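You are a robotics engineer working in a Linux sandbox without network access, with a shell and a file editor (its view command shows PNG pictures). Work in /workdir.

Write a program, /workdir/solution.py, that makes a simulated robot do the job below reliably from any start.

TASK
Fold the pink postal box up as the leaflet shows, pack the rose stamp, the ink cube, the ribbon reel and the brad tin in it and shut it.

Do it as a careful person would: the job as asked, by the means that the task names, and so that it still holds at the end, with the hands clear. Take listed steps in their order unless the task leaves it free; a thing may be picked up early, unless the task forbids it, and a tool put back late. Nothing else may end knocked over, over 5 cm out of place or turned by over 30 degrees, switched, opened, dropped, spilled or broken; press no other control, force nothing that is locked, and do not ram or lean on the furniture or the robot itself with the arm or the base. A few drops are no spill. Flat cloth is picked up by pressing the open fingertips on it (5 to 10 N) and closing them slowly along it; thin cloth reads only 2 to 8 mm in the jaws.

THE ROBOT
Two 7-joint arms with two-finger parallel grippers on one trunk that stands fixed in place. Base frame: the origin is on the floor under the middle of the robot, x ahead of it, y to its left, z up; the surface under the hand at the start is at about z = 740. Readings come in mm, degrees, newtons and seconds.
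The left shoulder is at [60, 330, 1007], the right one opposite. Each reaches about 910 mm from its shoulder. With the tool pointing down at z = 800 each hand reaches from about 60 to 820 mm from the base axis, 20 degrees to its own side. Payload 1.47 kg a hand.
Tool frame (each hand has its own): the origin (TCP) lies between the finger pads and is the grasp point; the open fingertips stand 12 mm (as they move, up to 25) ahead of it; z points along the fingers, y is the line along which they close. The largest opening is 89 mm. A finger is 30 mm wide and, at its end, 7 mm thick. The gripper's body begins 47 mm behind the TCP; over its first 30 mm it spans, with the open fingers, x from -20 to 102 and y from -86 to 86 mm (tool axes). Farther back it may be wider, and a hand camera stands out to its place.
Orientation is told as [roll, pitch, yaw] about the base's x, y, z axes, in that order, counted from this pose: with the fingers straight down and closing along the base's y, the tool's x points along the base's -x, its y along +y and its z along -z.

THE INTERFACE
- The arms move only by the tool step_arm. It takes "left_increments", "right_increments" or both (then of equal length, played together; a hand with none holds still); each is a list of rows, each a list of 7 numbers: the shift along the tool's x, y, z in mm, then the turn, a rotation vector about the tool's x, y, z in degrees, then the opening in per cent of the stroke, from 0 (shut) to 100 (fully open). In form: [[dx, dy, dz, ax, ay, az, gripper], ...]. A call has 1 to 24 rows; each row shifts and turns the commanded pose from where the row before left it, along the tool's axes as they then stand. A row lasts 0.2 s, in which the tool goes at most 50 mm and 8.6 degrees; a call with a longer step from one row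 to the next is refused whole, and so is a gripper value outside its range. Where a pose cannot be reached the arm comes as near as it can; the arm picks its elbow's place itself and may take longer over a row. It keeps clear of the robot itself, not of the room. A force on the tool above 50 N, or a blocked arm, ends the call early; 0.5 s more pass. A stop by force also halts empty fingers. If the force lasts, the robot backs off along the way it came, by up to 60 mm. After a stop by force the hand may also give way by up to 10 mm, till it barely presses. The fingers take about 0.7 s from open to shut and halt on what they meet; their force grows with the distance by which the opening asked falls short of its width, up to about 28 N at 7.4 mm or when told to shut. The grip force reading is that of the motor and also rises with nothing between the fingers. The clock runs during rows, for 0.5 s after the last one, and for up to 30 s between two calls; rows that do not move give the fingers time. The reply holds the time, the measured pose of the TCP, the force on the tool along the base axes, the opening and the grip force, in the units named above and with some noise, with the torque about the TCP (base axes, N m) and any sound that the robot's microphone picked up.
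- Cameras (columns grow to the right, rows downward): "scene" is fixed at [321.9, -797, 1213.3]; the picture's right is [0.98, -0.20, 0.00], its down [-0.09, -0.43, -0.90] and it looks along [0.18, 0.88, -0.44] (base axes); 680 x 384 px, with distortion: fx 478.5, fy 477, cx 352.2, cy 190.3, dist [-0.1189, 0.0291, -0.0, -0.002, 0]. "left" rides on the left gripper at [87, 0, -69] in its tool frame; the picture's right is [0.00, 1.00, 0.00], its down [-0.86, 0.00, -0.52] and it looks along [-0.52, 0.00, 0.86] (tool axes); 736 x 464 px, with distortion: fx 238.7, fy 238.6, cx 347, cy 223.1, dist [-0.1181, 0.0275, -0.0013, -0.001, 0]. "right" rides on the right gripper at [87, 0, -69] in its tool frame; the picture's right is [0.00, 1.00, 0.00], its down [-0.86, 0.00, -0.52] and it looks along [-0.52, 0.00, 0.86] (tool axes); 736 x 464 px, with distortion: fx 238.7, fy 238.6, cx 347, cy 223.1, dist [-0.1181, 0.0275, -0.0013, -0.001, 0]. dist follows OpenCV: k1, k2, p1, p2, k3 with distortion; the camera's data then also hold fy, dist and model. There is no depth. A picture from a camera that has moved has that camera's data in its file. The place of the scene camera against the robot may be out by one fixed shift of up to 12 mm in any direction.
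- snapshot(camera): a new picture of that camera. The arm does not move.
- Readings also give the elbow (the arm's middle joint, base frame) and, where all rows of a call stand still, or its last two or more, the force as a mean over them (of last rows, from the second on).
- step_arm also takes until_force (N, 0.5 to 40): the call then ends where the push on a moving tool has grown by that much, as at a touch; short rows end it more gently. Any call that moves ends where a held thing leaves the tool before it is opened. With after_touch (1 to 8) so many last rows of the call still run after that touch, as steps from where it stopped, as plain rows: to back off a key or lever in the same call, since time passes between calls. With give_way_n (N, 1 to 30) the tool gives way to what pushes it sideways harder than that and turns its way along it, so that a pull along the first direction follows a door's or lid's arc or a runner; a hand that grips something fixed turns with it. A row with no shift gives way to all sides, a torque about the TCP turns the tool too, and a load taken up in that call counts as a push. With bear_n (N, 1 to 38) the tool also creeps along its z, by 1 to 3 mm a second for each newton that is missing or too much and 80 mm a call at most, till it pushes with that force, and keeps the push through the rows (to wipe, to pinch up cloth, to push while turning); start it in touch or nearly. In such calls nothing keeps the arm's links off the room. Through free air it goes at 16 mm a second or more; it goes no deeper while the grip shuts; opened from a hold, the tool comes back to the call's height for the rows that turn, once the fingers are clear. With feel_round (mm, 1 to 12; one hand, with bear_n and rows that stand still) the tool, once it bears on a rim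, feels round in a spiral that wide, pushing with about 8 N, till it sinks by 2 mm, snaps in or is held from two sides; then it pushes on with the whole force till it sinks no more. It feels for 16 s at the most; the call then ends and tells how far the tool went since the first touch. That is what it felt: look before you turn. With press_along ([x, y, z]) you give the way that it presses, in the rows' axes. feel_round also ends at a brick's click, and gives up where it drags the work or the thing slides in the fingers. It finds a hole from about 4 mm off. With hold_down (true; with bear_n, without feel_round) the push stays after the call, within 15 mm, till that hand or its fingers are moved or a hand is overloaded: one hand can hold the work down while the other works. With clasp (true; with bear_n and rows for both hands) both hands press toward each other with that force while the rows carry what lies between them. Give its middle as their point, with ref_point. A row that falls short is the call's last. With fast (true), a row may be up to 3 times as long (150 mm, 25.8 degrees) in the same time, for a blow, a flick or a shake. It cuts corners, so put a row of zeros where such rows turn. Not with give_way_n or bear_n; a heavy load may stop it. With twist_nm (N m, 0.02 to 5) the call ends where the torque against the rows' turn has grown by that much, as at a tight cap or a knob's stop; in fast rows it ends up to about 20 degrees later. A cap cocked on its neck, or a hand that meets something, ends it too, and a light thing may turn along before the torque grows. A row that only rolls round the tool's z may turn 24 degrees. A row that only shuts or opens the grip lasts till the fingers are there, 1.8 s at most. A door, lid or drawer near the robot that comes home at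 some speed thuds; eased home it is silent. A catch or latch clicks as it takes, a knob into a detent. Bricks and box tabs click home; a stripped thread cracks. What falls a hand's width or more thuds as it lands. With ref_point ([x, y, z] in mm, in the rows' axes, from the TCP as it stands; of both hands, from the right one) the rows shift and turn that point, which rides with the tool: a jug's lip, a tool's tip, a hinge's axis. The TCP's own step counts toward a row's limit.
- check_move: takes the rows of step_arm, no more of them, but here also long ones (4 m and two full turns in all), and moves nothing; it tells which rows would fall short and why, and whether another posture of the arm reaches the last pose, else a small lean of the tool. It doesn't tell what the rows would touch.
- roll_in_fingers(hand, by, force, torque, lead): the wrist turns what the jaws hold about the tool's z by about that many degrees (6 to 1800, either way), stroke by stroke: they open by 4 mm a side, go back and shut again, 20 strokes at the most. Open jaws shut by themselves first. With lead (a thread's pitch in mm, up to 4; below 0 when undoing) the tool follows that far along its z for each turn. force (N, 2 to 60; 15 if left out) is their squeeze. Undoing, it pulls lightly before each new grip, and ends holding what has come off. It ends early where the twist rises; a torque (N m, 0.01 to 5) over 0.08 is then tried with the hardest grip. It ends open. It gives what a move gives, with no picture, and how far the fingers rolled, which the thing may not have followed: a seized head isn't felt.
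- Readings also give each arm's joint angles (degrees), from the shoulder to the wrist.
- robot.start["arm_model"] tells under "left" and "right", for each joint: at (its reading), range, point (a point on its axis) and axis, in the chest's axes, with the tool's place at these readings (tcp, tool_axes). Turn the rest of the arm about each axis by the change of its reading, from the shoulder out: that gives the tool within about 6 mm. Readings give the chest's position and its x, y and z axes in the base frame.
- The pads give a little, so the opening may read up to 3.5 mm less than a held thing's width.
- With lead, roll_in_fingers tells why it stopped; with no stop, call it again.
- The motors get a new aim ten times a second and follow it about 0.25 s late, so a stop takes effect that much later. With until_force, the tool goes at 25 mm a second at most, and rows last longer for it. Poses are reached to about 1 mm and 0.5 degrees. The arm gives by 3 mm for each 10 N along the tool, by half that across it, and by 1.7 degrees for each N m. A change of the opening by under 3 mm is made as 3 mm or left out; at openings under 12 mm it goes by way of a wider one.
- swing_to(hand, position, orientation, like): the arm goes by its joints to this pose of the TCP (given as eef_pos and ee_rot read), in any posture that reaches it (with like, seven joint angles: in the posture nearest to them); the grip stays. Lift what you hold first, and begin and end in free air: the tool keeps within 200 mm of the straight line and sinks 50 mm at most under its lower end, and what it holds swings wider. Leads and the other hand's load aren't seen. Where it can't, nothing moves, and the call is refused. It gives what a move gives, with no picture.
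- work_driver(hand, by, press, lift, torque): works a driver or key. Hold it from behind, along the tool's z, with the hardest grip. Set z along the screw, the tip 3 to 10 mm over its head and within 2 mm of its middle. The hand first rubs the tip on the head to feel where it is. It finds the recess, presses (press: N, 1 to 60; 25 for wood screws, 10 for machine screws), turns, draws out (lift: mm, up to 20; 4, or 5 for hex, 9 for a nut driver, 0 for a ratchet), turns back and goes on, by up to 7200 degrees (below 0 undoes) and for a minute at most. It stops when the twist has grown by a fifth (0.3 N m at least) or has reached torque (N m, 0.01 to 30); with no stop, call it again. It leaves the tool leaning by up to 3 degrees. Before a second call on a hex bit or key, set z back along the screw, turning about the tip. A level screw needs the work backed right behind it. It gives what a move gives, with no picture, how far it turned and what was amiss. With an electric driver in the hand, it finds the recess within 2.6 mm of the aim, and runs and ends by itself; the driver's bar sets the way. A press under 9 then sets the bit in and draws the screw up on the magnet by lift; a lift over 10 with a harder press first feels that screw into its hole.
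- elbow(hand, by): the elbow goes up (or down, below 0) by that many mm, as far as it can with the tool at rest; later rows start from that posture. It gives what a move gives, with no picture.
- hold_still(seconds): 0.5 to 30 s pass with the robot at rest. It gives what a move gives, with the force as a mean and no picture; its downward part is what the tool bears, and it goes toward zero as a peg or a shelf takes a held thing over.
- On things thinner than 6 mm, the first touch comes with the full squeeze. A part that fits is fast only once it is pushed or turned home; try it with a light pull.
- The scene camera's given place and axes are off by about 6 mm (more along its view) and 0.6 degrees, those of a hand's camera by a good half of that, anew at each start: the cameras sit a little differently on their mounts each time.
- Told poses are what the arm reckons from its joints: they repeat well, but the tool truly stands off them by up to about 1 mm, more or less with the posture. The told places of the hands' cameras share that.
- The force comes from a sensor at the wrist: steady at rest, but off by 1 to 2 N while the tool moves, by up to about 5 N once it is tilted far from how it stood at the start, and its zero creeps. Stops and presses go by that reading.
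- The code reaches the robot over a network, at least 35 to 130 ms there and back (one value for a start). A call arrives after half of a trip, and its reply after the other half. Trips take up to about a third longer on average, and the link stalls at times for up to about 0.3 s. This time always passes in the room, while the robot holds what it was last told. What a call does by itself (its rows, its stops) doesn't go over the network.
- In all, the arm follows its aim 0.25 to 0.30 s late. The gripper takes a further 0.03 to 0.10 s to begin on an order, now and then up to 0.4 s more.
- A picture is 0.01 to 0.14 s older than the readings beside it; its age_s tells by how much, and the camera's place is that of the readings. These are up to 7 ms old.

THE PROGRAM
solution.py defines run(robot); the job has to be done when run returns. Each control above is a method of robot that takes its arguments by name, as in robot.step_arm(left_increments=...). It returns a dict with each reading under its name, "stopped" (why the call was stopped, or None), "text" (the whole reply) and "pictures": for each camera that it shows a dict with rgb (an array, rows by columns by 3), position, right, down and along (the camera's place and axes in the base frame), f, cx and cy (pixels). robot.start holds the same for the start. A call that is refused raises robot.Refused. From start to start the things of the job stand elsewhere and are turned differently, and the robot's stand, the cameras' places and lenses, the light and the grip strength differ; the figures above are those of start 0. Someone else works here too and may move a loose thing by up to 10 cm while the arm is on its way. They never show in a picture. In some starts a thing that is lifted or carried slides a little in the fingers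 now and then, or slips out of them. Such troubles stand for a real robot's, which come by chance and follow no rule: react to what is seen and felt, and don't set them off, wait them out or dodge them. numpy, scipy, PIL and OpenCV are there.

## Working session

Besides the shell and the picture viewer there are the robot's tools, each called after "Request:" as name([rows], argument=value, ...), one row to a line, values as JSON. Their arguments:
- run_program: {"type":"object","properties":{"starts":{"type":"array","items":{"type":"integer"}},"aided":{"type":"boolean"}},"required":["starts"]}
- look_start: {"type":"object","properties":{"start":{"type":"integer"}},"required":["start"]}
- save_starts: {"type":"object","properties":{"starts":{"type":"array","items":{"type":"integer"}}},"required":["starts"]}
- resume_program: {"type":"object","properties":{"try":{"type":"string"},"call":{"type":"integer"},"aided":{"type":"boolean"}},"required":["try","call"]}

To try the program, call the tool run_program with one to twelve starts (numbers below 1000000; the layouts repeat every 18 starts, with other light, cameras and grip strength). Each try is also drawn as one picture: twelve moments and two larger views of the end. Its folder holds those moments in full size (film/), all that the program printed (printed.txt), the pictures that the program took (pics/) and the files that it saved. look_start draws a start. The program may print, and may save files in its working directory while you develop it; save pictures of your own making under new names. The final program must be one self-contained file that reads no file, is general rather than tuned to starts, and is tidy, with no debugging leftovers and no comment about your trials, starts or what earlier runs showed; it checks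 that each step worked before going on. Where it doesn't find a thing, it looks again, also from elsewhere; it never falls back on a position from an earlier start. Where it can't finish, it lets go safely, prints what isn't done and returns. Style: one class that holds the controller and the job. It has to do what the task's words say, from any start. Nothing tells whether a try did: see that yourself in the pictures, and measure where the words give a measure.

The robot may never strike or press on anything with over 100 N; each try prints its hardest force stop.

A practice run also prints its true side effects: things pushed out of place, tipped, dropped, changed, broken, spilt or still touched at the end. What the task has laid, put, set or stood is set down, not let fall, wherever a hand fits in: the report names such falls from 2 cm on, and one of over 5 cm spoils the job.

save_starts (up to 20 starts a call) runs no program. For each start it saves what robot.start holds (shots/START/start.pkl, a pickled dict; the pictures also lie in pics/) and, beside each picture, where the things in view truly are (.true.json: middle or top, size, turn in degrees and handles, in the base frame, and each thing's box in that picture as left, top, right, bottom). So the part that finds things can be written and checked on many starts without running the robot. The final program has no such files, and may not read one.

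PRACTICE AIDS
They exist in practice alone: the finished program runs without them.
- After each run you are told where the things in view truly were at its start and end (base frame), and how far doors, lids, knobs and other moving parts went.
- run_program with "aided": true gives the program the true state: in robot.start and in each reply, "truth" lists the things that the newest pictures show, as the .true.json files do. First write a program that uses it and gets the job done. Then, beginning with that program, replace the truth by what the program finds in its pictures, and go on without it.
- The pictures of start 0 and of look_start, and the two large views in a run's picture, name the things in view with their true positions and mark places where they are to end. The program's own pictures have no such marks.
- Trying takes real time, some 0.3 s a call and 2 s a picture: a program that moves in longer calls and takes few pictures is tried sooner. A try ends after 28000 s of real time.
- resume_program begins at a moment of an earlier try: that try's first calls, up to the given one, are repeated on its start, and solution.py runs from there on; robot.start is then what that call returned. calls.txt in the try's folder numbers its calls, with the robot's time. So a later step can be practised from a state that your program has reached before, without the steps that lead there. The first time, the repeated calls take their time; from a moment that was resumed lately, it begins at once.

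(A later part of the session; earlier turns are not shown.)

```bash
cd /workdir; cat src/c_vision.py src/d_table.py
```

```text
    # ------------------------------------------------------------------ the box's model

    def set_place(self, place):
        """Puts the box frame at `place`: x, y and turn in the base frame."""
        self.place = np.array(place, float)
        self.origin = vec(place[0], place[1], TABLE)
        self.axes = turn(Z, place[2]) @ np.diag([1, self.mirror, 1])

    def to_box(self, points):
        return (points - self.origin) @ self.axes

    def to_base(self, points):
        return self.origin + np.asarray(points, float) @ self.axes.T

    def panel_frames(self):
        """For each panel, the turn and shift that take its flat outline to where it is."""
        frames = {'floor': (np.eye(3), np.zeros(3))}
        for name, (parent, crease, out, _) in list(PANELS.items())[1:]:
            axes, shift = frames[parent]
            fold, pivot = turn(np.cross(out, Z), self.angles[name]), vec(*crease, 1.5)
            frames[name] = (axes @ fold, shift + axes @ (pivot - fold @ pivot))
        return frames

    @staticmethod
    def panel_edges(name):
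        """A panel's corners and edge normals, and points along its edges with their
        normals and with a mark on those that lie on a crease."""
        corners = np.array(PANELS[name][3], float)
        spans = np.roll(corners, -1, 0) - corners
        normals = unit(spans[:, ::-1] * [1, -1])
        normals *= np.sign(((corners - corners.mean(0)) * normals).sum(1))[:, None]
        creases = [(c, out[:2]) for n, (parent, c, out, _) in PANELS.items()
                   if parent and name in (n, parent)]
        rows = []
        for corner, span, normal in zip(corners, spans, normals):
            length = np.linalg.norm(span)
            creased = any(abs(normal @ out) > .999 and abs((corner - c) @ out) < .1
                          for c, out in creases)
            for along in np.arange(3, length - 2.9, 4):
                x, y = corner + span * along / length
                tab = 3 * (name == 'inner' and normal[1] > .9 and 25 < abs(x) < 61)
                rows.append([x, y + tab, 1.5, *normal, 0, creased])
        rows = np.array(rows)
        return corners, normals, rows[:, :3], rows[:, 3:6], rows[:, 6] > 0

    def depths(self, eye, points, frames):
        """How far along the rays from `eye` to `points` (1 = there) each panel is hit."""
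        depths = {}
        for name, (axes, shift) in frames.items():
            corners, normals = self.edges[name][:2]
            start, rays = (eye - shift) @ axes, (points - eye) @ axes
            face = 3.0 if start[2] > 1.5 else 0.0
            depth = (face - start[2]) / (rays[:, 2] + 1e-9)
            hits = start[:2] + rays[:, :2] * depth[:, None]
            inside = (hits @ normals.T < (corners * normals).sum(1) + .5).all(1)
            depths[name] = np.where(inside & (depth > 0), depth, np.inf)
        return depths

    # ------------------------------------------------------------------ seeing the box

    def snap(self, hand):
        return self.develop(self.robot.snapshot(camera=hand)['pictures'][hand], hand)

    def develop(self, picture, hand):
        """Balances a picture's colours on the gripper's white body and rates them for pink."""
        if hand not in self.whites:
            body = picture['rgb'][-24:, 250:450].reshape(-1, 3).mean(0)
            self.whites[hand] = body / body.mean()
        colour = cv2.GaussianBlur((picture['rgb'] / self.whites[hand]).astype(np.float32), (0, 0), .9)
        red, green, blue = np.moveaxis(colour, 2, 0)
        pink = (red - green - .5 * np.abs(blue - green - .13 * (red - green))) / (colour.sum(2) + 15)
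        rows, columns = np.mgrid[4:pink.shape[0]:8, 4:pink.shape[1]:8].reshape(2, -1)
        lens = np.array([[picture['f'], 0, picture['cx']], [0, picture['fy'], picture['cy']], Z])
        rays = cv2.undistortPoints(np.c_[columns, rows] * 1.0, lens, vec(*picture['dist']))[:, 0]
        votes = np.where(pink > .06, 1, -.5 * (colour.sum(2) > 110))[rows, columns]
        return dict(picture, hand=hand, colour=colour, pink=pink, votes=votes,
                    rays=np.c_[rays, np.ones(len(rays))])

    def camera(self, view):
        """A view's place and axes, corrected by what is known of the camera's mount."""
        axes = np.array([view['right'], view['down'], view['along']], float)
        mount = self.mounts[view['hand']]
        return view['position'] + mount[:3] @ axes, turn(mount[3:], 1) @ axes

    def project(self, view, points):
        """The pixels of base-frame points; those outside the field of view get -1000."""
        position, axes = self.camera(view)
        x, y, z = np.moveaxis((points - position) @ axes.T, -1, 0)
        x, y = x / np.maximum(z, 1), y / np.maximum(z, 1)
        k1, k2, p1, p2, k3 = view['dist']
        r2 = x * x + y * y
        gain = 1 + r2 * (k1 + r2 * (k2 + r2 * k3))
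        u = view['f'] * (x * gain + 2 * p1 * x * y + p2 * (r2 + 2 * x * x)) + view['cx']
        v = view['fy'] * (y * gain + p1 * (r2 + 2 * y * y) + 2 * p2 * x * y) + view['cy']
        return np.where(((z > 1) & (r2 < 4))[..., None], np.stack([u, v], -1), -1000)

    @staticmethod
    def sample(image, pixels, outside=np.nan):
        return cv2.remap(image, pixels.astype(np.float32), None, cv2.INTER_LINEAR,
                         borderValue=[outside] * 3)

    def borders(self, view):
        """The points of the model at which pink should end in this view: their panels,
        their flat places, their pixels and the way out of the pink in the picture."""
        eye, frames = self.to_box(self.camera(view)[0]), self.panel_frames()
        parts = []
        for name, (axes, shift) in frames.items():
            _, _, flat, normals, creased = self.edges[name]
            rays = flat - (eye - shift) @ axes
            pixel = np.linalg.norm(rays, axis=1, keepdims=True) / view['f']
            along = np.cross(normals, Z)
            out = unit(np.cross(rays, along))
            out *= np.sign((out * normals).sum(1, keepdims=True))
            flat = flat + np.where(creased[:, None], 1.5 * out, -1.5 * Z * np.sign(rays[:, 2:]))
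            fluted = ~creased & (-3 * (unit(rays) * normals).sum(1) > 2 * pixel[:, 0])
            parts.append((np.full(len(flat), name), flat, flat @ axes.T + shift,
                          out @ axes.T * pixel, along @ axes.T, fluted))
        names, flat, points, out, along, fluted = map(np.concatenate, zip(*parts))
        within = self.depths(eye, points - 4 * out, frames)
        own = np.select([names == name for name in within], list(within.values()))
        beyond = np.min(list(self.depths(eye, points + 3 * out, frames).values()), 0)
        pixels, ahead, aside = (self.project(view, self.to_base(points + step))
                                for step in (0, along, out))
        normals = (ahead - pixels)[:, ::-1] * [1, -1]
        normals *= ((aside - pixels) * normals).sum(1, keepdims=True)
        keep = (np.isfinite(own) & (own <= np.min(list(within.values()), 0))
                & (beyond > np.where(fluted, 1.05, 1e6)) & normals.any(1)
                & (pixels > 5).all(1) & (pixels < vec(*view['pink'].shape[::-1]) - 6).all(1))
        return names[keep], flat[keep], pixels[keep], unit(normals[keep])

    def match(self, view, reach):
        """Pairs the model's border points with where pink ends within `reach` pixels."""
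        names, flat, pixels, normals = self.borders(view)
        if not len(names):
            return names, flat, pixels, normals, np.zeros(0)
        steps = np.arange(-reach - 4, reach + 4.1, .5)
        line = pixels[:, None] + steps[:, None] * normals[:, None]
        pink = np.nan_to_num(self.sample(view['pink'], line))
        amount = pink * self.sample(view['colour'], line).sum(2)
        drop = np.nan_to_num(amount[:, 4:-10] - amount[:, 10:-4])
        peak = ((drop[:, 1:-1] >= np.maximum(drop[:, :-2], drop[:, 2:]))
                & (drop[:, 1:-1] > np.maximum(5, .45 * amount[:, 5:-11])) & (pink[:, 4:-12] > .06)
                & (np.minimum(pink[:, 11:-5], pink[:, 15:-1]) < .055))
        worth = peak * drop[:, 1:-1] / (1 + (steps[8:-8] / reach) ** 2)
        rows, best = np.arange(len(names)), worth.argmax(1)
        before, top, after = (drop[rows, best + i] for i in range(3))
        offsets = steps[8 + best] + .25 * (after - before) / (2 * top - before - after + 1e-6)
        keep = peak[rows, best]
        found = pixels + offsets[:, None] * normals
        return names[keep], flat[keep], found[keep], normals[keep], offsets[keep]

    def fit(self, views, free=(), mounts=False, reaches=(10, 6, 3, 2, 2)):
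        """Fits the box's place, the `free` panels' angles and, if asked, the cameras'
        mounts to the views. Returns how many border points agree with the result."""
        def load(state):
            self.set_place(state[:3])
            self.angles.update(zip(free, state[3:]))
            if mounts:
                self.mounts = dict(zip(HANDS, state[-12:].reshape(2, 6)))

        def errors(state):
            load(state)
            frames, parts = self.panel_frames(), []
            for view, (names, flat, found, normals, _) in zip(views, matches):
                points = flat.copy()
                for name in set(names):
                    points[names == name] = flat[names == name] @ frames[name][0].T + frames[name][1]
                pixels = self.project(view, self.to_base(points))
                parts.append(((pixels - found) * normals).sum(1))
            return np.concatenate(parts)

        guess = vec(*self.place, *(self.angles[name] for name in free))
        spread = vec(10, 10, 3, *[5] * len(free))
        state = guess.copy()
        if mounts:
            state = np.r_[state, self.mounts['left'], self.mounts['right']]
            guess, spread = np.r_[guess, np.zeros(12)], np.r_[spread, ([2] * 3 + [.4] * 3) * 2]
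        for reach in reaches:
            matches = [self.match(view, reach) for view in views]
            error = errors(state)
            slopes = np.stack([errors(state + d) - error for d in np.eye(len(state)) * .02], 1) / .02
            step = np.zeros(len(state))
            for _ in range(6):
                weight = 1 / (1 + ((error + slopes @ step) / (reach / 3)) ** 2)
                normal = slopes.T * weight @ slopes + np.diag(spread ** -2)
                step = np.linalg.solve(normal, (guess - state) / spread ** 2 - slopes.T * weight @ error)
            state = state + step
            load(state)
        return int((np.abs(errors(state)) < 1).sum())

    def cover(self, views):
        """The share of the pink in the views that the model covers, less what else it covers."""
        frames, covered = self.panel_frames(), 0
        for view in views:
            position, axes = self.camera(view)
            depths = self.depths(self.to_box(position), self.to_box(position + view['rays'] @ axes), frames)
            covered += view['votes'] @ np.isfinite(np.min(list(depths.values()), 0))
        return covered / (1 + sum((view['votes'] > 0).sum() for view in views))

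    def scan(self, views, name):
        """Tries all angles of a panel, and leaves the expected one only for good reason."""
        expected, scores = self.angles[name], {}
        for angle in expected + np.arange(-180, 180, 5):
            if -45 < angle < 125:
                self.angles[name] = angle
                scores[angle] = self.cover(views) - 1e-4 * abs(angle - expected)
        self.angles[name] = max(scores, key=scores.get)

    def search(self, views):
        """Slides and turns the model for as long as it then covers more of the pink."""
        best, place = self.cover(views), self.place
        for size in (40, 20, 10, 5, 2.5):
            for _ in range(8):
                start = place
                for step in np.r_[np.eye(3), -np.eye(3)] * (size, size, size / 3):
                    self.set_place(place + step)
                    if (score := self.cover(views)) > best:
                        best, place = score, self.place
                if place is start:
                    break
        self.set_place(place)

    def look(self, *unsure):
        """Finds the box anew with both hands' cameras. The `unsure` panels may stand anyhow."""
        self.track([self.snap(hand) for hand in HANDS], unsure)

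    def loosen(self, *names):
        """From now on the angles of these panels are measured at each look."""
        self.loose += [name for name in names if name not in self.loose]

    def track(self, views, unsure=(), least_cover=.6):
        self.loosen(*unsure)
        for name in unsure:
            self.scan(views, name)
        if self.cover(views) < .8:
            self.search(views)
            for name in unsure:
                self.scan(views, name)
        if self.fit(views, self.loose) < 40 or self.cover(views) < least_cover:
            raise RuntimeError('the box is not seen well enough')

    @staticmethod
    def table_grid(height, cell=4, middle=(520, 0), reach=(420, 720)):
        """Base-frame points at a height over the table, rows along x, columns along y."""
        x, y = np.mgrid[-reach[0]:reach[0]:cell, -reach[1]:reach[1]:cell]
        return np.stack([x + middle[0], y + middle[1], np.full(x.shape, TABLE + height)], -1)

    def find_blank(self, views):
        """Searches the table for the flat blank's outline. Returns its middle and turn."""
        grid = self.table_grid(3)
        votes = np.array([self.sample(view['pink'], self.project(view, grid)) for view in views])
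        pink = np.where((votes > .05).any(0), 1., np.where(np.isnan(votes).all(0), 0., -1.))
        best = (0, None)
        for yaw in range(-180, 180, 3):
            shape = np.zeros((181, 181), np.uint8)
            for *_, outline in PANELS.values():
                corners = np.array(outline) @ turn(Z, yaw)[:2, :2].T / 4 + 90
                cv2.fillPoly(shape, [np.round(corners[:, ::-1]).astype(np.int32)], 1)
            ring = cv2.dilate(shape, np.ones((9, 9))) - shape
            score = cv2.filter2D(pink, -1, (shape - 2. * ring) / (shape + 2 * ring).sum(),
                                 borderType=cv2.BORDER_CONSTANT)
            if score.max() > best[0]:
                best = (score.max(), vec(*grid.reshape(-1, 3)[score.argmax(), :2], yaw))
        return best[1] if best[0] > .6 else None

    # ------------------------------------------------------------------ seeing the rest

    @staticmethod
    def likeness(name, colour):
        """How much each pixel has the colour of the named thing, from 0 to 1."""
        total = colour.sum(2) + 15
        red, green, blue = np.moveaxis(colour, 2, 0) / total
        if name == 'rose stamp':
            margin = np.minimum(red - blue - .1, 2 * (green - blue - .035))
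        elif name == 'ink cube':
            margin = green - np.maximum(red, blue) - .035
        elif name == 'ribbon reel':
            margin = np.minimum(blue - green - .08, 2 * (red - green - .015))
        else:
            bright = total / (cv2.blur(total, (81, 81)) + 1) - 1.1
            margin = np.min([bright / 4, 3 * (red - blue), 2 * (.06 - abs(red - green)),
                             2 * (.11 - red + blue)], 0)
        return np.clip(.5 + margin / .05, 0, 1).astype(np.float32)

    def spot(self, name, views, cell=3, floor=0, **area):
        """Searches the views for a thing. Returns x, y and turn, or None."""
        length, width, is_round, height, part = THINGS[name][:5]
        grid = self.table_grid(floor + height, cell, **area)
        maps = [self.sample(self.likeness(name, view['colour']), self.project(view, grid), 0)
                for view in views]
        x, y = np.mgrid[-42:43:cell, -42:43:cell]
        best = (.4, None)
        for yaw in [0] if is_round else np.arange(0, 180 if length > width else 90, 3 * cell):
            c, s = cos_sin(yaw)
            outside = (np.hypot(x, y) - part * length / 2 if is_round else
                       np.maximum(abs(c * x + s * y) - length / 2, abs(c * y - s * x) - width / 2))
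            inside = np.clip(.5 - outside / cell, 0, 1)
            ring = (1 - inside) * (outside < 12)
            kernel = inside / inside.sum() - 1.3 * ring / ring.sum()
            scores = np.sort([cv2.filter2D(image, -1, kernel) for image in maps], 0)[-2:].mean(0)
            if scores.max() > best[0]:
                best = (scores.max(), vec(*grid.reshape(-1, 3)[scores.argmax(), :2], yaw))
        return best[1]

    def map_table(self, views):
        """Finds the table's near edge and how high other things may stand on it. What
        stands beyond the four things is taken for the foot of a steep board, like the leaflet."""
        grid = self.table_grid(0)
        flat = self.to_box(grid)
        blank = np.min(list(self.depths(1000 * Z, flat.reshape(-1, 3), self.panel_frames()).values()), 0)
        known = ndimage.distance_transform_edt(np.isinf(blank).reshape(grid.shape[:2])) * 4 < 14
        for place in self.things.values():
            known |= np.linalg.norm(grid[..., :2] - place[:2], axis=2) < 46
        about = ~known & (ndimage.distance_transform_edt(~known) < 8)
        marks, steps = [], []
        for view in views:
            pixels = self.project(view, grid)
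            clear = pixels[..., 1] < np.minimum(215 + .6 * abs(pixels[..., 0] - view['cx']), 350)
            colour = np.where(clear[..., None], self.sample(view['colour'], pixels), np.nan)
            shade = np.log(colour + 8)
            if np.isfinite(shade[about]).sum() < 300:
                continue
            odd = shade - np.nanmedian(shade[about], 0)
            slope = [np.gradient(shade, axis=axis) for axis in (0, 1)]
            marks.append(np.where(np.isnan(odd).any(2), np.nan,
                                  (np.ptp(odd, axis=2) > .16) | (odd.mean(2) > .36)
                                  | (np.hypot(*slope).max(2) > .09)))
            usable = ~known & (abs(grid[..., 1]) < 420) & (ndimage.minimum_filter(colour.sum(2), 3) > 45)
            step = np.nan_to_num(slope[0] * usable[..., None])
            steps.append(abs(step.clip(-.04, .04).mean(1)).sum(1))
        xs = grid[:, 0, 0]
        edge = np.sort(steps, 0)[:-1].sum(0) * (xs < self.place[0] - 40)
        self.table_edge = xs[edge > .6 * edge.max()].max()
        seen = np.isfinite(marks).sum(0)
        clutter = (np.nansum(marks, 0) > .5 * seen) & ~known & (grid[..., 0] > self.table_edge + 12)
        clutter = ndimage.binary_fill_holes(ndimage.binary_closing(clutter, iterations=2))
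        clutter = ndimage.binary_opening(clutter)
        beyond = grid[..., 0] > max(place[0] for place in self.things.values())
        board = ndimage.maximum_filter(np.maximum.accumulate(clutter & beyond).cumsum(0), (3, 11))
        depth = 4 * np.maximum(ndimage.distance_transform_edt(clutter), board)
        grid[..., 2] += np.clip(1.7 * depth, 45 * clutter, 260)
        self.clutter = grid[::2, ::2][depth[::2, ::2] > 0]
```

```bash
cd /workdir; cat src/e_setup.py
```

```text
    # ------------------------------------------------------------------ surveying

    def view_from(self, *viewpoints):
        """Takes pictures with both hands, the right one mirroring the left one's poses."""
        views = []
        for x, y, z, yaw in viewpoints:
            self.travel({hand: Pose(vec(x, y * SIGN[hand], TABLE + z), tool(yaw * SIGN[hand]), 0)
                         for hand in HANDS})
            views += [self.snap(hand) for hand in HANDS]
        return views

    def survey(self):
        """Finds the blank, the four things, the table's edge and what else stands about."""
        views = []
        for viewpoints in (SURVEY, WIDER_SURVEY):
            views += self.view_from(*viewpoints)
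            place = self.find_blank(views[:2] + views[8:])
            if self.find_things(views) and place is not None:
                break
        else:
            return False
        reverse = abs(wrap(place[2])) > 90
        self.mirror = -1 if reverse else 1
        self.front_hand, self.back_hand = HANDS[::self.mirror]
        self.set_place((*place[:2], wrap(place[2] + 180 * reverse)))
        if self.fit(views, mounts=True, reaches=(14, 10, 6, 4, 3, 2, 2)) < 500:
            return False
        self.find_things(views)
        self.map_table(views)
        return True

    def find_things(self, views):
        """Updates the places of the things that aren't packed. Returns whether all are seen."""
        found = {name: self.spot(name, views) for name in THINGS if not self.packed(name)}
        self.things.update({name: place for name, place in found.items() if place is not None})
        return all(place is not None for place in found.values())

    def recheck(self, *unsure):
        """Looks at the box and the loose things from above, and from elsewhere if need be.
        From there much of the pink in view is that of the leaflet's drawings."""
        views = self.view_from(*SURVEY[1:3])
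        if not self.find_things(views):
            views += self.view_from(SURVEY[3], *WIDER_SURVEY)
            self.find_things(views)
        self.track(views, unsure, .4)

    # ------------------------------------------------------------------ making room

    def room_distance(self, points, place, parts=len(WORK_ROOM)):
        """How far base-frame points lie outside the room that the box takes at `place`."""
        x, y, _ = ((np.c_[points[:, :2] - place[:2], points[:, 0]] @ turn(Z, place[2]))
                   * (1, self.mirror, 1)).T
        x0, x1, y0, y1 = WORK_ROOM[:parts].T[..., None]
        return np.hypot(np.clip(x, x0, x1) - x, np.clip(y, y0, y1) - y).min(0)

    def in_the_way(self, place, parts=len(WORK_ROOM)):
        return [name for name, spot in self.things.items() if not self.packed(name)
                and self.room_distance(spot[None], place, parts)[0] < THINGS[name].radius + 3]

    def choose_place(self):
        """Where both hands reach all round the box, on the table and clear of other things."""
        def cost(place):
            ideal = (((place - (428, 10 * self.mirror, 2 * self.mirror)) / (22, 40, 6)) ** 2).sum()
            overhang = self.table_edge + 8 - place[0] + 81.5 * np.abs(cos_sin(place[2])).sum()
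            crowding = (self.room_distance(clutter, place) < 12).sum()
            return ideal + max(overhang, 0) + min(crowding, 30) + 1.5 * len(self.in_the_way(place))

        clutter = self.clutter[self.clutter[:, 0] < 720]
        places = np.array(list(product(range(395, 480, 10), range(-140, 141, 20), (-8, -4, 0, 4, 8))))
        best = min(places * 1.0, key=cost)
        return self.place if cost(self.place) < cost(best) + .7 else best

    def free_spot(self, name, places):
        """The nearest spot on the table where a thing is out of the box's way at all `places`."""
        spots = self.table_grid(0, 12, (560, 0), (200, 380)).reshape(-1, 3)
        others = [spot[:2] for other, spot in self.things.items() if other != name]
        room = np.min([self.room_distance(spots, place) for place in places], 0) - 10
        gaps = np.min([room, cKDTree(others).query(spots[:, :2])[0] - 30,
                       spots[:, 0] - self.table_edge - 20,
                       cKDTree(np.r_[self.clutter[:, :2], [(0, 0)]]).query(spots[:, :2])[0] - 20], 0)
        away = np.linalg.norm(spots[:, :2] - self.things[name][:2], axis=1)
        score = np.minimum(gaps, THINGS[name].radius + 15) - away / 40 - (spots[:, 0] - 640).clip(0) / 5
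        return self.to_box(spots[score.argmax()])

    def make_room(self, place):
        """Moves aside the things that the box would meet on its way to `place` or need room there."""
        places = np.linspace(self.place, place, 12)
        names = self.in_the_way(place) + [name for stage in places for name in self.in_the_way(stage, 4)]
        for name in dict.fromkeys(names):
            self.carry(name, self.free_spot(name, places))

    def draw(self, hand, point, axes, goal):
        """Slides the box to a new place with a hand that pinches it at this point."""
        path = []
        for stage in np.linspace(self.place, goal, 8)[1:]:
            self.set_place(stage)
            path.append(self.at(point, axes))
        self.go(hand, *path, step=20)

    def place_blank(self):
        """Draws the blank by its near wall to where it can be worked on."""
        self.let_go()
        goal = self.choose_place()
        self.make_room(goal)
        if goal is not self.place:
            hand, axes = self.back_hand, tool(-90)
            self.park(self.front_hand)
            self.travel({hand: self.at((-81.5, -20, 75), axes, 36)})
            self.look()
            self.lower(hand, self.at((-81.5, -20, 24), axes, 36))
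            if not 1.5 < self.grip(hand, 0) < 6:
                raise RuntimeError('the near wall is not between the fingers')
            self.draw(hand, (-81.5, -20, 23), axes, goal)
            self.grip(hand, 30)
        self.recheck()
        self.placed = np.linalg.norm((self.place - goal) * (1, .5, 3)) < 25
        if self.placed:
            self.make_room(self.place)
        return self.placed

    # ------------------------------------------------------------------ carrying things

    def plan_carry(self, name, target):
        """Chooses a hand and its poses for taking a thing up and setting it down at `target`.
        Ways of taking it in which the hand has met something are shunned."""
        def grasp(point, yaw, lean, gap):
            axes, (c, s) = tool(yaw) @ turn(Y, lean), cos_sin(abs(lean))
            middle = point + Z * max(11, 3 + 7 * c + 15 * s)
            return Pose(middle - axes[:, 2] * (tip_lead(thing.width) - 7), axes, thing.width + gap)

        def options(point, yaws, lean, gap, enough, blocked=()):
            poses = [grasp(point, yaw, lean, gap) for yaw in yaws]
            rated = [(min(self.clearance(pose, tops), enough) * 10 / enough
                      - 6 * sum(abs(pose.axes - axes).max() < .3 for axes in blocked), pose)
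                     for pose in poses]
            return {hand: [(score, bearings(hand, pose.axes)[0], pose) for score, pose in rated
                           if self.reaches(hand, pose) and self.reaches(hand, self.above(pose, 70))]
                    for hand in HANDS}

        thing, (x, y, yaw), tops = THINGS[name], self.things[name], self.obstacles(name)
        source = vec(x, y, TABLE + 3 * self.packed(name, 30))
        period = 15 if thing.round else 90 if thing.length == thing.width else 180
        plans = []
        for lean in (0, 12, -12, 24, -24, 36, -36):
            takes = options(source, yaw + np.arange(0, 360, period), lean, 20, 10, self.blocked)
            puts = options(self.to_base(target), self.place[2] + np.arange(0, 360, 15), lean, 8, 3.5)
            for hand in HANDS:
                present = bearings(hand, self.told[hand].axes)[0]
                effort = .15 * abs(lean) + np.linalg.norm(self.told[hand].position - source) / 200
                plans += [(take[0] + put[0] - effort - (abs(take[1] - put[1]) + abs(take[1] - present)) / 100,
                           hand, take[2], put[2]) for take, put in product(takes[hand], puts[hand])]
        if not plans:
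            raise RuntimeError(f'the {name} is out of reach')
        return max(plans, key=lambda plan: plan[0])[1:]

    @staticmethod
    def above(pose, height):
        return pose._replace(position=pose.position + Z * height)

    def sight(self, hand, name, middle, floor=0, reach=150):
        """Looks for a thing near a spot from where the hand is and, as glare or the fingers
        may hide it, then from higher up and to the sides."""
        start = self.told[hand]
        for shift in (0, 0, 0), (-70, 0, 90), (0, 90 * SIGN[hand], 90):
            if any(shift):
                self.travel({hand: start._replace(position=start.position + shift)})
            seen = self.spot(name, [self.snap(hand)], 1.5, floor, middle=middle[:2], reach=(reach, reach))
            if seen is not None:
                self.things[name] = seen
                return True
        return False

    def aim_at(self, name, target):
        """Brings a hand over a thing and looks, till the thing is seen right under it."""
        hand, take, put = self.plan_carry(name, target)
        for _ in range(4):
            self.park(HANDS[hand == 'left'])
            self.travel({hand: self.above(take, 55)})
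            if not self.sight(hand, name, self.things[name], 3 * self.packed(name, 30)):
                break
            before = (hand, take)
            hand, take, put = self.plan_carry(name, target)
            if (hand == before[0] and np.linalg.norm(take.position - before[1].position) < 15
                    and abs(take.axes - before[1].axes).max() < .3):
                return hand, take, put
        raise RuntimeError(f'the {name} is not where it was')

    def carry(self, name, target):
        """Takes a thing up and sets it down at a point of the box frame."""
        self.let_go()
        hand, take, put = self.aim_at(name, target)
        width = THINGS[name].width
        self.travel({hand: self.above(take, 55)})
        self.go(hand, self.above(take, 26))
        self.blocked.append(take.axes)
        self.lower(hand, take)
        self.blocked.clear()
        if abs(self.grip(hand, width - 10) - width + 1.5) > 5:
            raise RuntimeError(f'the {name} is not between the fingers')
        take, put = (pose._replace(gap=width - 10) for pose in (take, put))
        self.carrying, self.way_back = name, (hand, take)
        x, y, _ = self.to_box(take.position)
        self.go(hand, self.above(take, 30), step=20)
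        if y < -90 and target[1] > -90:
            self.travel({hand: take._replace(position=self.to_base((max(x, 190), -50, 100)))})
        self.set_down(hand, put)
        self.things[name] = vec(*self.to_base(target)[:2], self.things[name][2]
                                + bearings(hand, put.axes)[0] - bearings(hand, take.axes)[0])
        return hand

    def set_down(self, hand, pose):
        """Lowers the carried thing till it stands, and lets go of it."""
        width = THINGS[self.carrying].width
        self.travel({hand: self.above(pose, 65)})
        if self.pose(hand).gap < width - 7:
            raise RuntimeError(f'the {self.carrying} has slipped')
        self.go(hand, self.above(pose, 14), step=20)
        self.go(hand, self.above(pose, -3), step=2, until_force=2.5)
        self.carrying = None
        self.grip(hand, width + 8)
        self.go(hand, self.above(self.told[hand], 30), self.above(self.told[hand], 70), step=20)

    def packed(self, name, slack=0):
        """Whether a thing lies in the box, clear of where the wings and the flap go."""
        if name not in self.things or self.tray_place is None:
            return False
        thing, place = THINGS[name], self.things[name]
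        x, y, _ = self.to_box(vec(*place[:2], TABLE))
        c, s = np.abs(cos_sin(place[2] - self.place[2]))
        across, along = ((thing.radius,) * 2 if thing.round else
                         (vec(c, s) * thing.length + vec(s, c) * thing.width) / 2)
        return abs(x) + across < 73 + slack and -80 - slack < y - along and y + along < 64 + slack

    def pack(self, name):
        """Sets a thing down in the box, as near its berth as the others allow."""
        if not self.packed(name):
            radius = THINGS[name].radius
            spots = np.array(list(product(np.linspace(radius - 68, 68 - radius, 21),
                                          np.linspace(radius - 66, 58 - radius, 21), [3])))
            cost = np.linalg.norm(spots[:, :2] - THINGS[name].berth, axis=1)
            for other, place in self.things.items():
                if other != name:
                    gaps = np.linalg.norm(self.to_base(spots)[:, :2] - place[:2], axis=1)
                    cost += 30 * (radius + THINGS[other].radius + 4 - gaps).clip(0)
            self.look_inside(self.carry(name, spots[cost.argmin()]))
        return self.packed(name)

    def look_inside(self, hand):
        """Sees where the things that should be in the box lie."""
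        yaw = bearings(hand, self.told[hand].axes)[0]
        self.travel({hand: Pose(self.to_base((0, 0, 160)), tool(yaw), STROKE)})
        views = [self.snap(hand)]
        for name in [name for name in THINGS if self.packed(name, 30)]:
            seen = self.spot(name, views, 1.5, 3, middle=self.place[:2], reach=(110, 110))
            if seen is not None:
                self.things[name] = seen
            elif not self.sight(hand, name, self.place, 3, 110):
                del self.things[name]
                raise RuntimeError(f'the {name} is not seen in the box')
```

```bash
cd /workdir; cat src/f_fold.py
```

```text
    # ------------------------------------------------------------------ holding the box

    def hold_floor(self, hand, spot):
        """Presses the box's floor to the table with fingertips that lean out of the way."""
        if self.holding == (hand, spot) and self.force(hand)[2] > 20:
            return
        self.let_go()
        axes = tool(180, (0, 35 * np.sign(spot[1])))
        self.travel({hand: self.at((*spot, 75), axes)})
        self.look()
        self.go(hand, self.at((*spot, 75), axes), self.at((*spot, 14), axes))
        self.holding = (hand, spot)
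        self.go(hand, self.at((*spot, -4), axes), step=4, until_force=3)
        for force in (28, 32):
            self.go(hand, self.bearing(hand, Z * force), step=5)
        if self.force(hand)[2] < 22 or not 0 < self.tip(hand)[2] < 11:
            raise RuntimeError("the fingertips don't bear on the box's floor")

    def hold_front(self, place):
        """Takes the front wall between the fingers, draws the tray to `place` and holds it down."""
        hand, axes = self.front_hand, tool(180)
        if self.holding != (hand, 'front'):
            self.let_go()
            self.travel({hand: self.at((0, 78.3, 75), axes, 32)})
            self.look()
            self.go(hand, self.at((0, 78.3, 60), axes, 32))
            self.lower(hand, self.at((0, 78.3, 22), axes, 32))
            self.holding = (hand, 'front')
            if not 7 < self.grip(hand, 0) < 14:
                raise RuntimeError('the front wall is not between the fingers')
        if np.linalg.norm((self.place - place) * (1, 1, 3)) > 15:
            self.draw(hand, (0, 78.3, 22), axes, place)
        self.go(hand, self.loaded(hand, self.at((0, 78.3, 22), axes), Z * 10))

    def let_go(self):
        """Takes the hand that holds the box off it."""
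        if self.holding:
            (hand, spot), self.holding = self.holding, None
            if spot == 'front':
                self.go(hand, self.bearing(hand, np.zeros(3)))
                self.grip(hand, 32)
            self.withdraw(hand, 100)

    # ------------------------------------------------------------------ folding the tray

    def finger_back(self, crease, out, axes):
        """For a shut upright hand: a function that gives the pose with its back so far out
        from a crease and its tip so high."""
        offset = np.round(-out @ axes) * 7
        return lambda far, high: self.at(crease + out * far + Z * high, axes, 0, offset)

    def lift_edge(self, hand, crease, out, width, axes, push, stiffness, top):
        """Raises a flat panel: the back of a finger slides over the table against its cut
        edge, presses on that and swings about the crease. A finger that rides up on the
        card draws back first. Returns the table's height."""
        def arc(angle):
            c, s = cos_sin(angle)
            bending = min(190, stiffness * angle) / width
            force = (out * c + Z * s) * push + (out * s - Z * c) * bending
            pose = self.shifted(hand, (out * (c - 1) + Z * s) * width)
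            return self.loaded(hand, pose, force - self.force(hand))

        finger, holder = self.finger_back(crease, out, axes), self.holding[0]
        self.go(hand, finger(width + 3.5, 75), finger(width + 3.5, 27))
        self.lower(hand, finger(width + 3.5, 3.5))
        self.settle(hand)
        for probe in (0, -1.2, -2.4, -3.6):
            self.go(hand, *[finger(width + 3.5, probe)] * 2)
            if self.force(hand)[2] > 1.5:
                break
        level = self.tip(hand)[2]
        digs_in = self.give(hand, out)[2] < 0
        for _ in range(24):
            felt, height = self.force(hand) @ out, self.tip(hand)[2] - level
            if felt > push - 1:
                break
            aim = Z * 3.5
            if height > .65:
                aim = out * -6
            elif felt > 3.5 or height < .25 or self.force(hand)[2] > 2.5:
                aim = aim + out * min(felt + 4, 4.5 if digs_in and felt < 3.5 else push + 1)
            self.move({hand: [self.bearing(hand, aim)] * 2,
                       holder: [self.bearing(holder, Z * 31 - out * .45 * felt)]})
        self.go(hand, *map(arc, sweep(0, top, 7)))
        self.move({hand: [finger(width + 8, width * cos_sin(top)[1] - 4), finger(width + 8, 7)],
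                   holder: [self.bearing(holder, Z * 31)]})
        return level

    def fold_side(self, side):
        """Folds a side wall so far over that it springs back to upright. One that nearly
        stands is folded less far, since the ears of a wall that leans in can't swing."""
        def on_wall(angle, pushing=True):
            c, s = cos_sin(angle)
            if angle <= 90:
                pose = finger(51 * c + 1.5 * s, max(low, 51 * s - np.interp(angle, [30, 60], [6.5, 9])))
                force = out * np.interp(angle, [30, 50, 90], [9, 6, 4])
            else:
                radius = np.interp(angle, [90, 110], [42, 38])
                pose = finger(radius * c + 1.5 * s, 1.5 + radius * s - 1.5 * c)
                force = (out * s - Z * c) * np.interp(angle, [90, 130, 164], [5, 8, 16])
            return self.loaded(hand, pose, force * pushing)

        out = X * SIGN[side]
        facing_front = side == 'near' and self.to_box(np.zeros(3))[1] < -20
        end = SIGN['front' if facing_front else 'back']
        hand, holder = (self.front_hand, self.back_hand)[::end]
        axes = tool(end * (180 + 90 * SIGN[side]))
        if not self.holding:
            self.park(hand)
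        self.hold_floor(holder, (-30 * SIGN[side], -25 * end))
        self.travel({hand: self.at(145 * out + (0, 35 * end, 75), axes)})
        self.look(side)
        low = 5
        if self.angles[side] < 15:
            low = .7 + self.lift_edge(hand, 81.5 * out + 35 * end * Y, out, 51, axes, 13, 11, 48)
        finger = self.finger_back(81.5 * out + 48 * end * Y, out, axes)
        self.go(hand, finger(58, self.tip(hand)[2]), finger(57, low + 2), finger(51, low + 2),
                *map(on_wall, (12, 19, 26, 34, 42, 52)))
        if self.angles[side] < 50 and self.force(hand) @ out < 1.5:
            self.go(hand, finger(30, 65))
            return False
        most = 164 if self.angles[side] < 70 else 156
        self.go(hand, *map(on_wall, (64, 77, 90, *sweep(90, most, 12))))
        self.wait(5)
        self.go(hand, *(on_wall(angle, False) for angle in (140, 122, 105, 98, 92, 86, 80, 70)),
                finger(24, 75))
        self.angles.update({side: 89, f'{side} back ear': -36, f'{side} front ear': -36})
        self.look(side, f'{side} back ear', f'{side} front ear')
        return self.angles[side] > 82

    def fold_ear(self, side, end):
        """Sweeps an ear far in, so that it springs back to square with its wall."""
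        def on_ear(angle, height):
            c, s = cos_sin(angle)
            outside = 1.5 + 15 * abs(c) + 12 * abs(s)
            return finger(85 - 36 * s + outside * c, 78.3 + 36 * c + outside * s, height)

        def finger(x, y, z):
            return self.at((x * SIGN[side], y * SIGN[end], z), axes)

        name, axes = f'{side} {end} ear', tool(180, (0, 10 * SIGN[end]))
        hand, holder = (self.front_hand, self.back_hand)[::SIGN[end]]
        self.hold_floor(holder, (-30, 25) if end == 'back' else (0, -40))
        start = min(self.angles[name], 0) - 15
        self.travel({hand: on_ear(start, 75)})
        self.go(hand, on_ear(start, 55))
        self.lower(hand, on_ear(start, 27), 6)
        self.go(hand, *(on_ear(angle, np.interp(angle, [0, 60], [27, 19]))
                        for angle in sweep(start, 158, 16)))
        self.wait(4)
        path = [on_ear(angle, 19) for angle in sweep(158, 65, 24)]
        if end == 'front':
            path += [finger(120, 118, 32), *(finger(x, 60, 38) for x in (122, 106, 99, 95, 95, 99, 103, 112))]
        self.go(hand, *path, self.above(path[-1], 75 - self.to_box(path[-1].position)[2] + 24))
        self.angles[name] = 90
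        self.look(name)
        return 80 < self.angles[name] < 105

    def over_front(self, inner, height, gap):
        """The pose with a finger on each side of the front wall, the inner pad at y = `inner`."""
        return self.at((30, inner + gap / 2, height), tool(180, (15, 0)), gap)

    def roll_over(self):
        """Raises the front wall and rolls the inner wall over the ears. A wall that is
        rolled part way is taken astride. Returns whether the card followed the fingers."""
        def raising(angle):
            (c, s), radius = cos_sin(angle), np.interp(angle, [18, 41, 70], [63, 65, 68])
            return self.loaded(hand, finger(radius * c, 1.5 + radius * s), (Y * s - Z * c) * 3.5)

        def rolling(angle, radius, outer=None):
            c, s = cos_sin(angle)
            inner, height = 80 - radius * s + 1.5 * c, 63 + radius * c + 1.5 * s
            return jaws(inner + 7, height, 0) if outer is None else jaws(inner, height, outer - inner)

        def astride(outer, height, gap, lean):
            return self.at((30, outer, height), tool(180, (0, lean)), gap, -Y * gap / 2)

        hand, jaws = self.front_hand, self.over_front
        self.hold_floor(self.back_hand, (0, -40))
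        finger = self.finger_back(vec(30, 81.5, 0), Y, tool(180))
        stages = [(95, 33, 98), (115, 33, 93), (135, 34, 86), (155, 35, 84)]
        if self.angles['rim'] + self.angles['inner'] < 60:
            self.travel({hand: finger(115, 75)})
            flat = self.angles['front'] < 20
            if flat:
                self.look('front', 'rim', 'inner')
            if flat and self.angles['inner'] < 20:
                self.lift_edge(hand, vec(30, 139.4, 0), Y, 51.7, tool(180), 10, 4, 76)
            self.go(hand, *(finger(y - 81.5, z) for y, z in
                            [(199, 7), (192, 6), (183, 8), (176, 13), (167, 17), (154, 18), (143, 20)]))
            if flat and self.force(hand)[1] < 2:
                self.go(hand, finger(90, 25), finger(115, 75))
                return False
            self.go(hand, *map(raising, (25, 33, 42, 55, 68, 81)), jaws(77, 76, 0), jaws(62, 76, 0))
            self.go(hand, rolling(75, 38))
            self.go(hand, *(jaws(50.7, 74.3, gap) for gap in (9, 18, 27, 36, 48)))
        else:
            self.travel({hand: astride(135, 80, STROKE, 55)})
            self.lower(hand, astride(135, 32, STROKE, 55))
            self.go(hand, astride(104, 42, STROKE, 55), astride(86, 48, STROKE, 55), step=8)
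            self.go(hand, *(astride(86, 48, gap, lean) for gap, lean in
                            [(70, 55), (52, 55), (44, 50), (40, 38), (37, 24), (35, 10)]))
            del stages[:2]
        self.angles.update(front=50, rim=30, inner=76)
        for stage in stages:
            self.go(hand, rolling(*stage), step=6)
            if self.force(hand)[2] > 22:
                raise RuntimeError('the inner wall jams')
        self.go(hand, jaws(67, 28, 16), step=3)
        return True

    def click_home(self):
        """Presses on the rim and strokes the inner wall down till its tabs click into their slots."""
        def on_rim(height, force=0):
            return self.loaded(helper, self.at((-58, 77, height), tool(-90, (0, -20))), Z * force)

        def press_rim(force):
            if abs(self.force(helper)[2] - force) > 3:
                self.go(helper, *[self.bearing(helper, Z * force)] * 2)

        hand, helper, jaws = self.front_hand, self.back_hand, self.over_front
        aside = self.at((-58, 0, 110), tool(-90, (0, -20)))
        self.let_go()
        self.go(helper, self.at((-58, -40, 90), tool(-110, (0, -30))),
                self.at((-58, 40, 85), tool(-90, (0, -20))), on_rim(70), on_rim(62))
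        self.settle(helper)
        self.move({helper: [on_rim(58, 8)] * 2, hand: [jaws(66.7, 27, 16)] * 2})
        for gap in (9, 10, 8, 10, 9, 11) * 2:
            self.move({helper: [on_rim(56, 18)] * 3, hand: [jaws(68.7, 25, 14)] * 3})
            self.move({helper: [on_rim(54, 26)] * 3, hand: [jaws(82.7 - gap, 23, gap)] * 3})
            for force, height in ((36, 22), (41, 18), (43, 15)):
                if 'click' not in self.sounds:
                    press_rim(force)
                    self.go(hand, *[jaws(82.7 - gap, height, gap)] * 2)
            if 'click' in self.sounds:
                break
        else:
            self.go(helper, on_rim(60), aside)
            raise RuntimeError("the inner wall's tabs don't click home")
        self.go(hand, *[jaws(69, 20, 18)] * 2)
        press_rim(36)
        self.wait(4)
        self.go(helper, on_rim(60), aside)
        self.go(hand, *[jaws(62, 20, 32)] * 2, jaws(62, 90, 32))

    def fold_front(self):
        """Folds the front wall and its inner wall, and sees that they stay."""
        if 'click' not in self.sounds:
            if not self.roll_over():
                return False
            self.click_home()
        self.angles.update(front=90, rim=90, inner=90)
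        self.travel({self.back_hand: self.at((0, -130, 170), tool(-135))})
        self.travel({self.front_hand: self.over_front(62, 90, 32)})
        self.look('front')
        if self.angles['front'] < 75:
            self.sounds = ''
            raise RuntimeError('the front wall has sprung open')
        self.angles.update(dict.fromkeys(self.loose, 90))
        self.loose, self.tray_place = [], self.place
        return True

    # ------------------------------------------------------------------ folding the lid

    def raise_back(self):
        """Tips the tray to get a finger under the lid, and swings lid and back wall upright."""
        def tipped(angle):
            tilt = turn(X, -angle)
            return self.at(83 * Y + tilt @ (0, -4.7, 22), tilt @ tool(180))

        def under_lid(angle, radius=220):
            _, along, inward = lid_frame(angle)
            clear = 1.5 + 7 * abs(cos_sin(angle - 45)[0])
            return self.at(along * radius - inward * clear + (0, -81.5, 1.5), axes)

        hand, axes = self.back_hand, tool(-180, (0, -45))
        self.hold_front(self.tray_place)
        self.travel({hand: self.at((0, -365, 70), axes)})
        self.look('back')
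        self.go(self.front_hand, *map(tipped, (0, 3, 6, 9, 12, 14)))
        self.go(hand, self.at((0, -360, 19), axes), self.at((0, -302, 19), axes), step=20)
        self.go(self.front_hand, *map(tipped, (10, 6, 3, 0)))
        self.hold_front(self.place)
        self.go(hand, *map(under_lid, sweep(8, 98, 10)))
        self.wait(3)
        self.go(hand, *map(under_lid, sweep(98, 30, 12)), under_lid(26, 290))
        self.angles['back'] = 35
        self.look_at_lid('lid')
        return self.angles['back'] > 25

    def look_at_lid(self, *unsure):
        """Looks from where the edges of the wings and the flap show against the table."""
        self.travel({self.back_hand: self.at((0, -235, 235), tool(-90))})
        self.look('back', *unsure)

    def pinch(self, hand, name):
        self.loosen(name)
        if not 1.5 < self.grip(hand, 0) < 8:
            raise RuntimeError(f'the {name} is not between the fingers')

    def fold_wing(self, side):
        """Pinches a wing and rolls it so far that it springs back to just past square with the
        lid, or it would land on the side wall. A wing that stands already is taken nearer to
        its edge, where the inner finger lets it go farther."""
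        def on_wing(angle, gap, distance=120):
            c, s = cos_sin(angle)
            out = X * SIGN[side] * c + inward * s
            point = crease + X * SIGN[side] * 77 + along * distance + out * radius
            return self.at(point, tool_along(out * SIGN[side], -along), gap)

        hand, name, (x, y, yaw) = self.back_hand, f'{side} wing', self.tray_place
        if side == 'near':
            x, yaw = min(x + 30, 450), 10 * self.mirror
        self.hold_front((x, y, yaw))
        crease, along, inward = lid_frame(self.angles['back'], self.angles['lid'])
        start = self.angles[name]
        radius, most, enough = (43, 154, 92) if start < 60 else (47, 158, 90)
        self.travel({hand: on_wing(start, 50, 230)})
        self.go(hand, on_wing(start, 50), step=30)
        self.pinch(hand, name)
        self.go(hand, *(on_wing(angle, 0) for angle in sweep(start, most, 8)))
        self.wait(6)
        self.go(hand, *(on_wing(angle, 0) for angle in sweep(most, 100, 8)))
        self.grip(hand, 36)
        self.go(hand, on_wing(100, 36, 235))
        self.angles.update({name: 90, 'flap': -20})
        self.look_at_lid(name, 'flap')
        return enough < self.angles[name] < 100

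    def fold_flap(self):
        """Pinches the flap and folds it. It is left a little open, to lock when tucked in."""
        def on_flap(opening, angle, gap, radius=10):
            crease, along, inward = lid_frame(opening, self.angles['lid'])
            c, s = cos_sin(angle)
            out = along * c + inward * s
            return self.at(crease + along * 152.9 + out * radius, tool_along(X, -out), gap)

        hand, rest, start = self.back_hand, self.angles['back'], self.angles['flap']
        self.hold_front(self.tray_place)
        facing = max(start, -10)
        self.travel({hand: on_flap(rest, facing, 62, 80)})
        self.go(hand, on_flap(rest, facing, 62), step=30)
        self.pinch(hand, 'flap')
        self.go(hand, *(on_flap(*stage, 0) for stage in np.linspace((rest, facing), (18, 115), 17)))
        self.wait(4)
        self.go(hand, *(on_flap(*stage, 0) for stage in np.linspace((18, 115), (rest, 67), 8)[1:]))
        self.grip(hand, 28)
        self.go(hand, on_flap(rest, 67, 28, 80))
        self.angles.update(back=rest - 3, flap=65)
        self.look_at_lid('flap')
        return 55 < self.angles['flap'] < 78

    def shut(self):
        """Swings the lid over against a backstop, tucks the flap in and presses the lid home."""
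        def front_tip(point, lean):
            return self.at(point, tool(180, (0, lean)), 0, (0, 7, 0))

        def on_lid(angle, distance, lean, gap=0):
            crease, along, inward = lid_frame(min(angle, 89), max(angle - 89, 0))
            axes = tool(-180, (0, -lean))
            corners = [-Y * (gap / 2 + 7), -Y * (gap / 2 if gap else -7)]
            offset = max(corners, key=lambda corner: axes @ corner @ inward)
            return self.at(crease + along * distance - inward * 1.5, axes, gap, offset)

        def astride(angle):
            crease, along, inward = lid_frame(89, angle - 89)
            upper = crease + along * np.interp(angle, [115, 155], [62, 66]) - inward * 1.5
            span = upper - (0, -83.5 - np.interp(angle, [115, 155], [14, 0]), 38)
            gap, lean = np.linalg.norm(span), np.degrees(np.arctan2(span[2], span[1]))
            return self.at(upper, tool(-180, (0, -lean)), gap, -Y * gap / 2)

        def on_flap(angle, flap, radius=21, clear=0):
            crease, along, inward = lid_frame(89, angle - 89)
            c, s = cos_sin(flap)
            return front_tip(crease + along * 152.9 + (along * c + inward * s) * radius
                             + (along * s - inward * c) * (1.5 + clear), 22)

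        def press(paths, force):
            if self.move(paths, until_force=force):
                raise RuntimeError('the lid jams')

        front, back = self.front_hand, self.back_hand
        self.travel({front: front_tip((0, 160, 110), 50), back: on_lid(25, 260, 30)})
        self.look('back')
        low = np.clip(self.angles['back'] - 11, 14, 30)
        self.move({front: [front_tip((0, y, 40), 50) for y in (100, 88, 83.5)],
                   back: [on_lid(low, 220, 60), on_lid(low, 135, 60)]})
        self.go(back, *(on_lid(angle, np.interp(angle, [30, 60, 115], [135, 130, 62]),
                               np.interp(angle, [30, 70, 120], [60, 65, 50]))
                        for angle in sweep(low, 115, 6)))
        self.go(back, *(on_lid(118, 62, 52, gap) for gap in (18, 36, 54, 71)), astride(121))
        press({back: list(map(astride, sweep(121, 155, 4.3)))}, 10)
        self.go(front, front_tip((0, 125, 60), 50), front_tip((0, 135, 120), 30))
        self.angles.update(back=89, lid=62, flap=68)
        self.look('lid')
        reached = np.clip(self.angles['back'] + self.angles['lid'], 130, 165)
        self.move({front: [on_flap(reached, 55, 28, 15)], back: [astride(min(reached + 1, 157))]})
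        self.go(front, *(self.loaded(front, on_flap(reached, flap), Y * (flap - 60) / 8)
                         for flap in (65, 75, 85, 93, 101)))
        angles = sweep(reached, 169, 3)
        press({front: [self.loaded(front, on_flap(angle, 101), Y * 5) for angle in angles],
               back: list(map(astride, angles))}, 14)
        self.go(front, self.shifted(front, (0, 10, 6)), self.shifted(front, (0, 30, 46)))
        self.go(back, *map(astride, (172, 175, 178, 181)), until_force=12)
        self.wait(3)
        self.go(back, self.shifted(back, (0, -8, 10)), self.shifted(back, (0, -48, 70)))
        self.angles.update(back=89, lid=91, flap=88)
        self.travel({front: self.at((15, 150, 170), tool(180)), back: self.at((15, -150, 170), tool(-180))})
        self.look('lid', 'back')
        return self.angles['back'] + self.angles['lid'] > 172

    # ------------------------------------------------------------------ the job

    def back_off(self):
        """Sets down what is carried, lets go of the box and takes both hands away."""
        if self.carrying:
            hand, pose = self.way_back
            if self.pose(hand).gap > THINGS[self.carrying].width - 7:
                self.set_down(hand, pose)
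            self.carrying = None
        for hand in (self.back_hand, self.front_hand):
            if not self.holding or hand != self.holding[0]:
                self.go(hand, self.pose(hand)._replace(gap=self.told[hand].gap))
                if (gap := self.pose(hand).gap) > 1:
                    self.grip(hand, STROKE if 'inner' in self.loose else min(gap + 45, STROKE))
                self.withdraw(hand, 90)
        self.let_go()
        self.park(self.front_hand)
        self.park(self.back_hand)

    def attempt(self, what, step, *arguments):
        """Does a step till its check holds. After a snag it backs off and looks first."""
        snag = None
        for _ in range(5):
            try:
                if snag:
                    self.back_off()
                    if self.things:
                        self.recheck(*self.loose)
                    if self.placed:
                        self.make_room(self.place)
                snag = None
                if step(*arguments):
                    return
            except (RuntimeError, self.robot.Refused) as error:
                snag = error
        raise RuntimeError(f'could not {what}' + (f': {snag}' if snag else ''))

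    def steps(self):
        """The job in the leaflet's order."""
        sides = ('far', 'near')
        return [('find the blank and the four things', self.survey),
                ('fold the near side wall', self.fold_side, 'near'),
                ('draw the blank within reach', self.place_blank),
                ('fold the far side wall', self.fold_side, 'far'),
                *((f'fold the {side} {end} ear', self.fold_ear, side, end)
                  for end in ('back', 'front') for side in sides),
                ('roll the front wall in', self.fold_front),
                ('fold the back wall', self.raise_back),
                *((f'fold the {side} wing', self.fold_wing, side) for side in sides),
                ('fold the flap', self.fold_flap),
                *((f'pack the {name}', self.pack, name) for name in THINGS),
                ('shut the lid', self.shut)]

    def work(self):
        steps = self.steps()
        try:
            for hand in HANDS:
                self.unwind(hand)
            while steps:
                self.attempt(*steps[0])
                del steps[0]
            print('The box is folded, packed and shut.')
        except (RuntimeError, self.robot.Refused) as error:
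            print(f'Stopped: {error}. Not done: ' + ', '.join(step[0] for step in steps) + '.')
            try:
                self.back_off()
            except (RuntimeError, self.robot.Refused) as error:
                print(f'The hands may not be clear: {error}.')


def run(robot):
    BoxPacker(robot).work()
```

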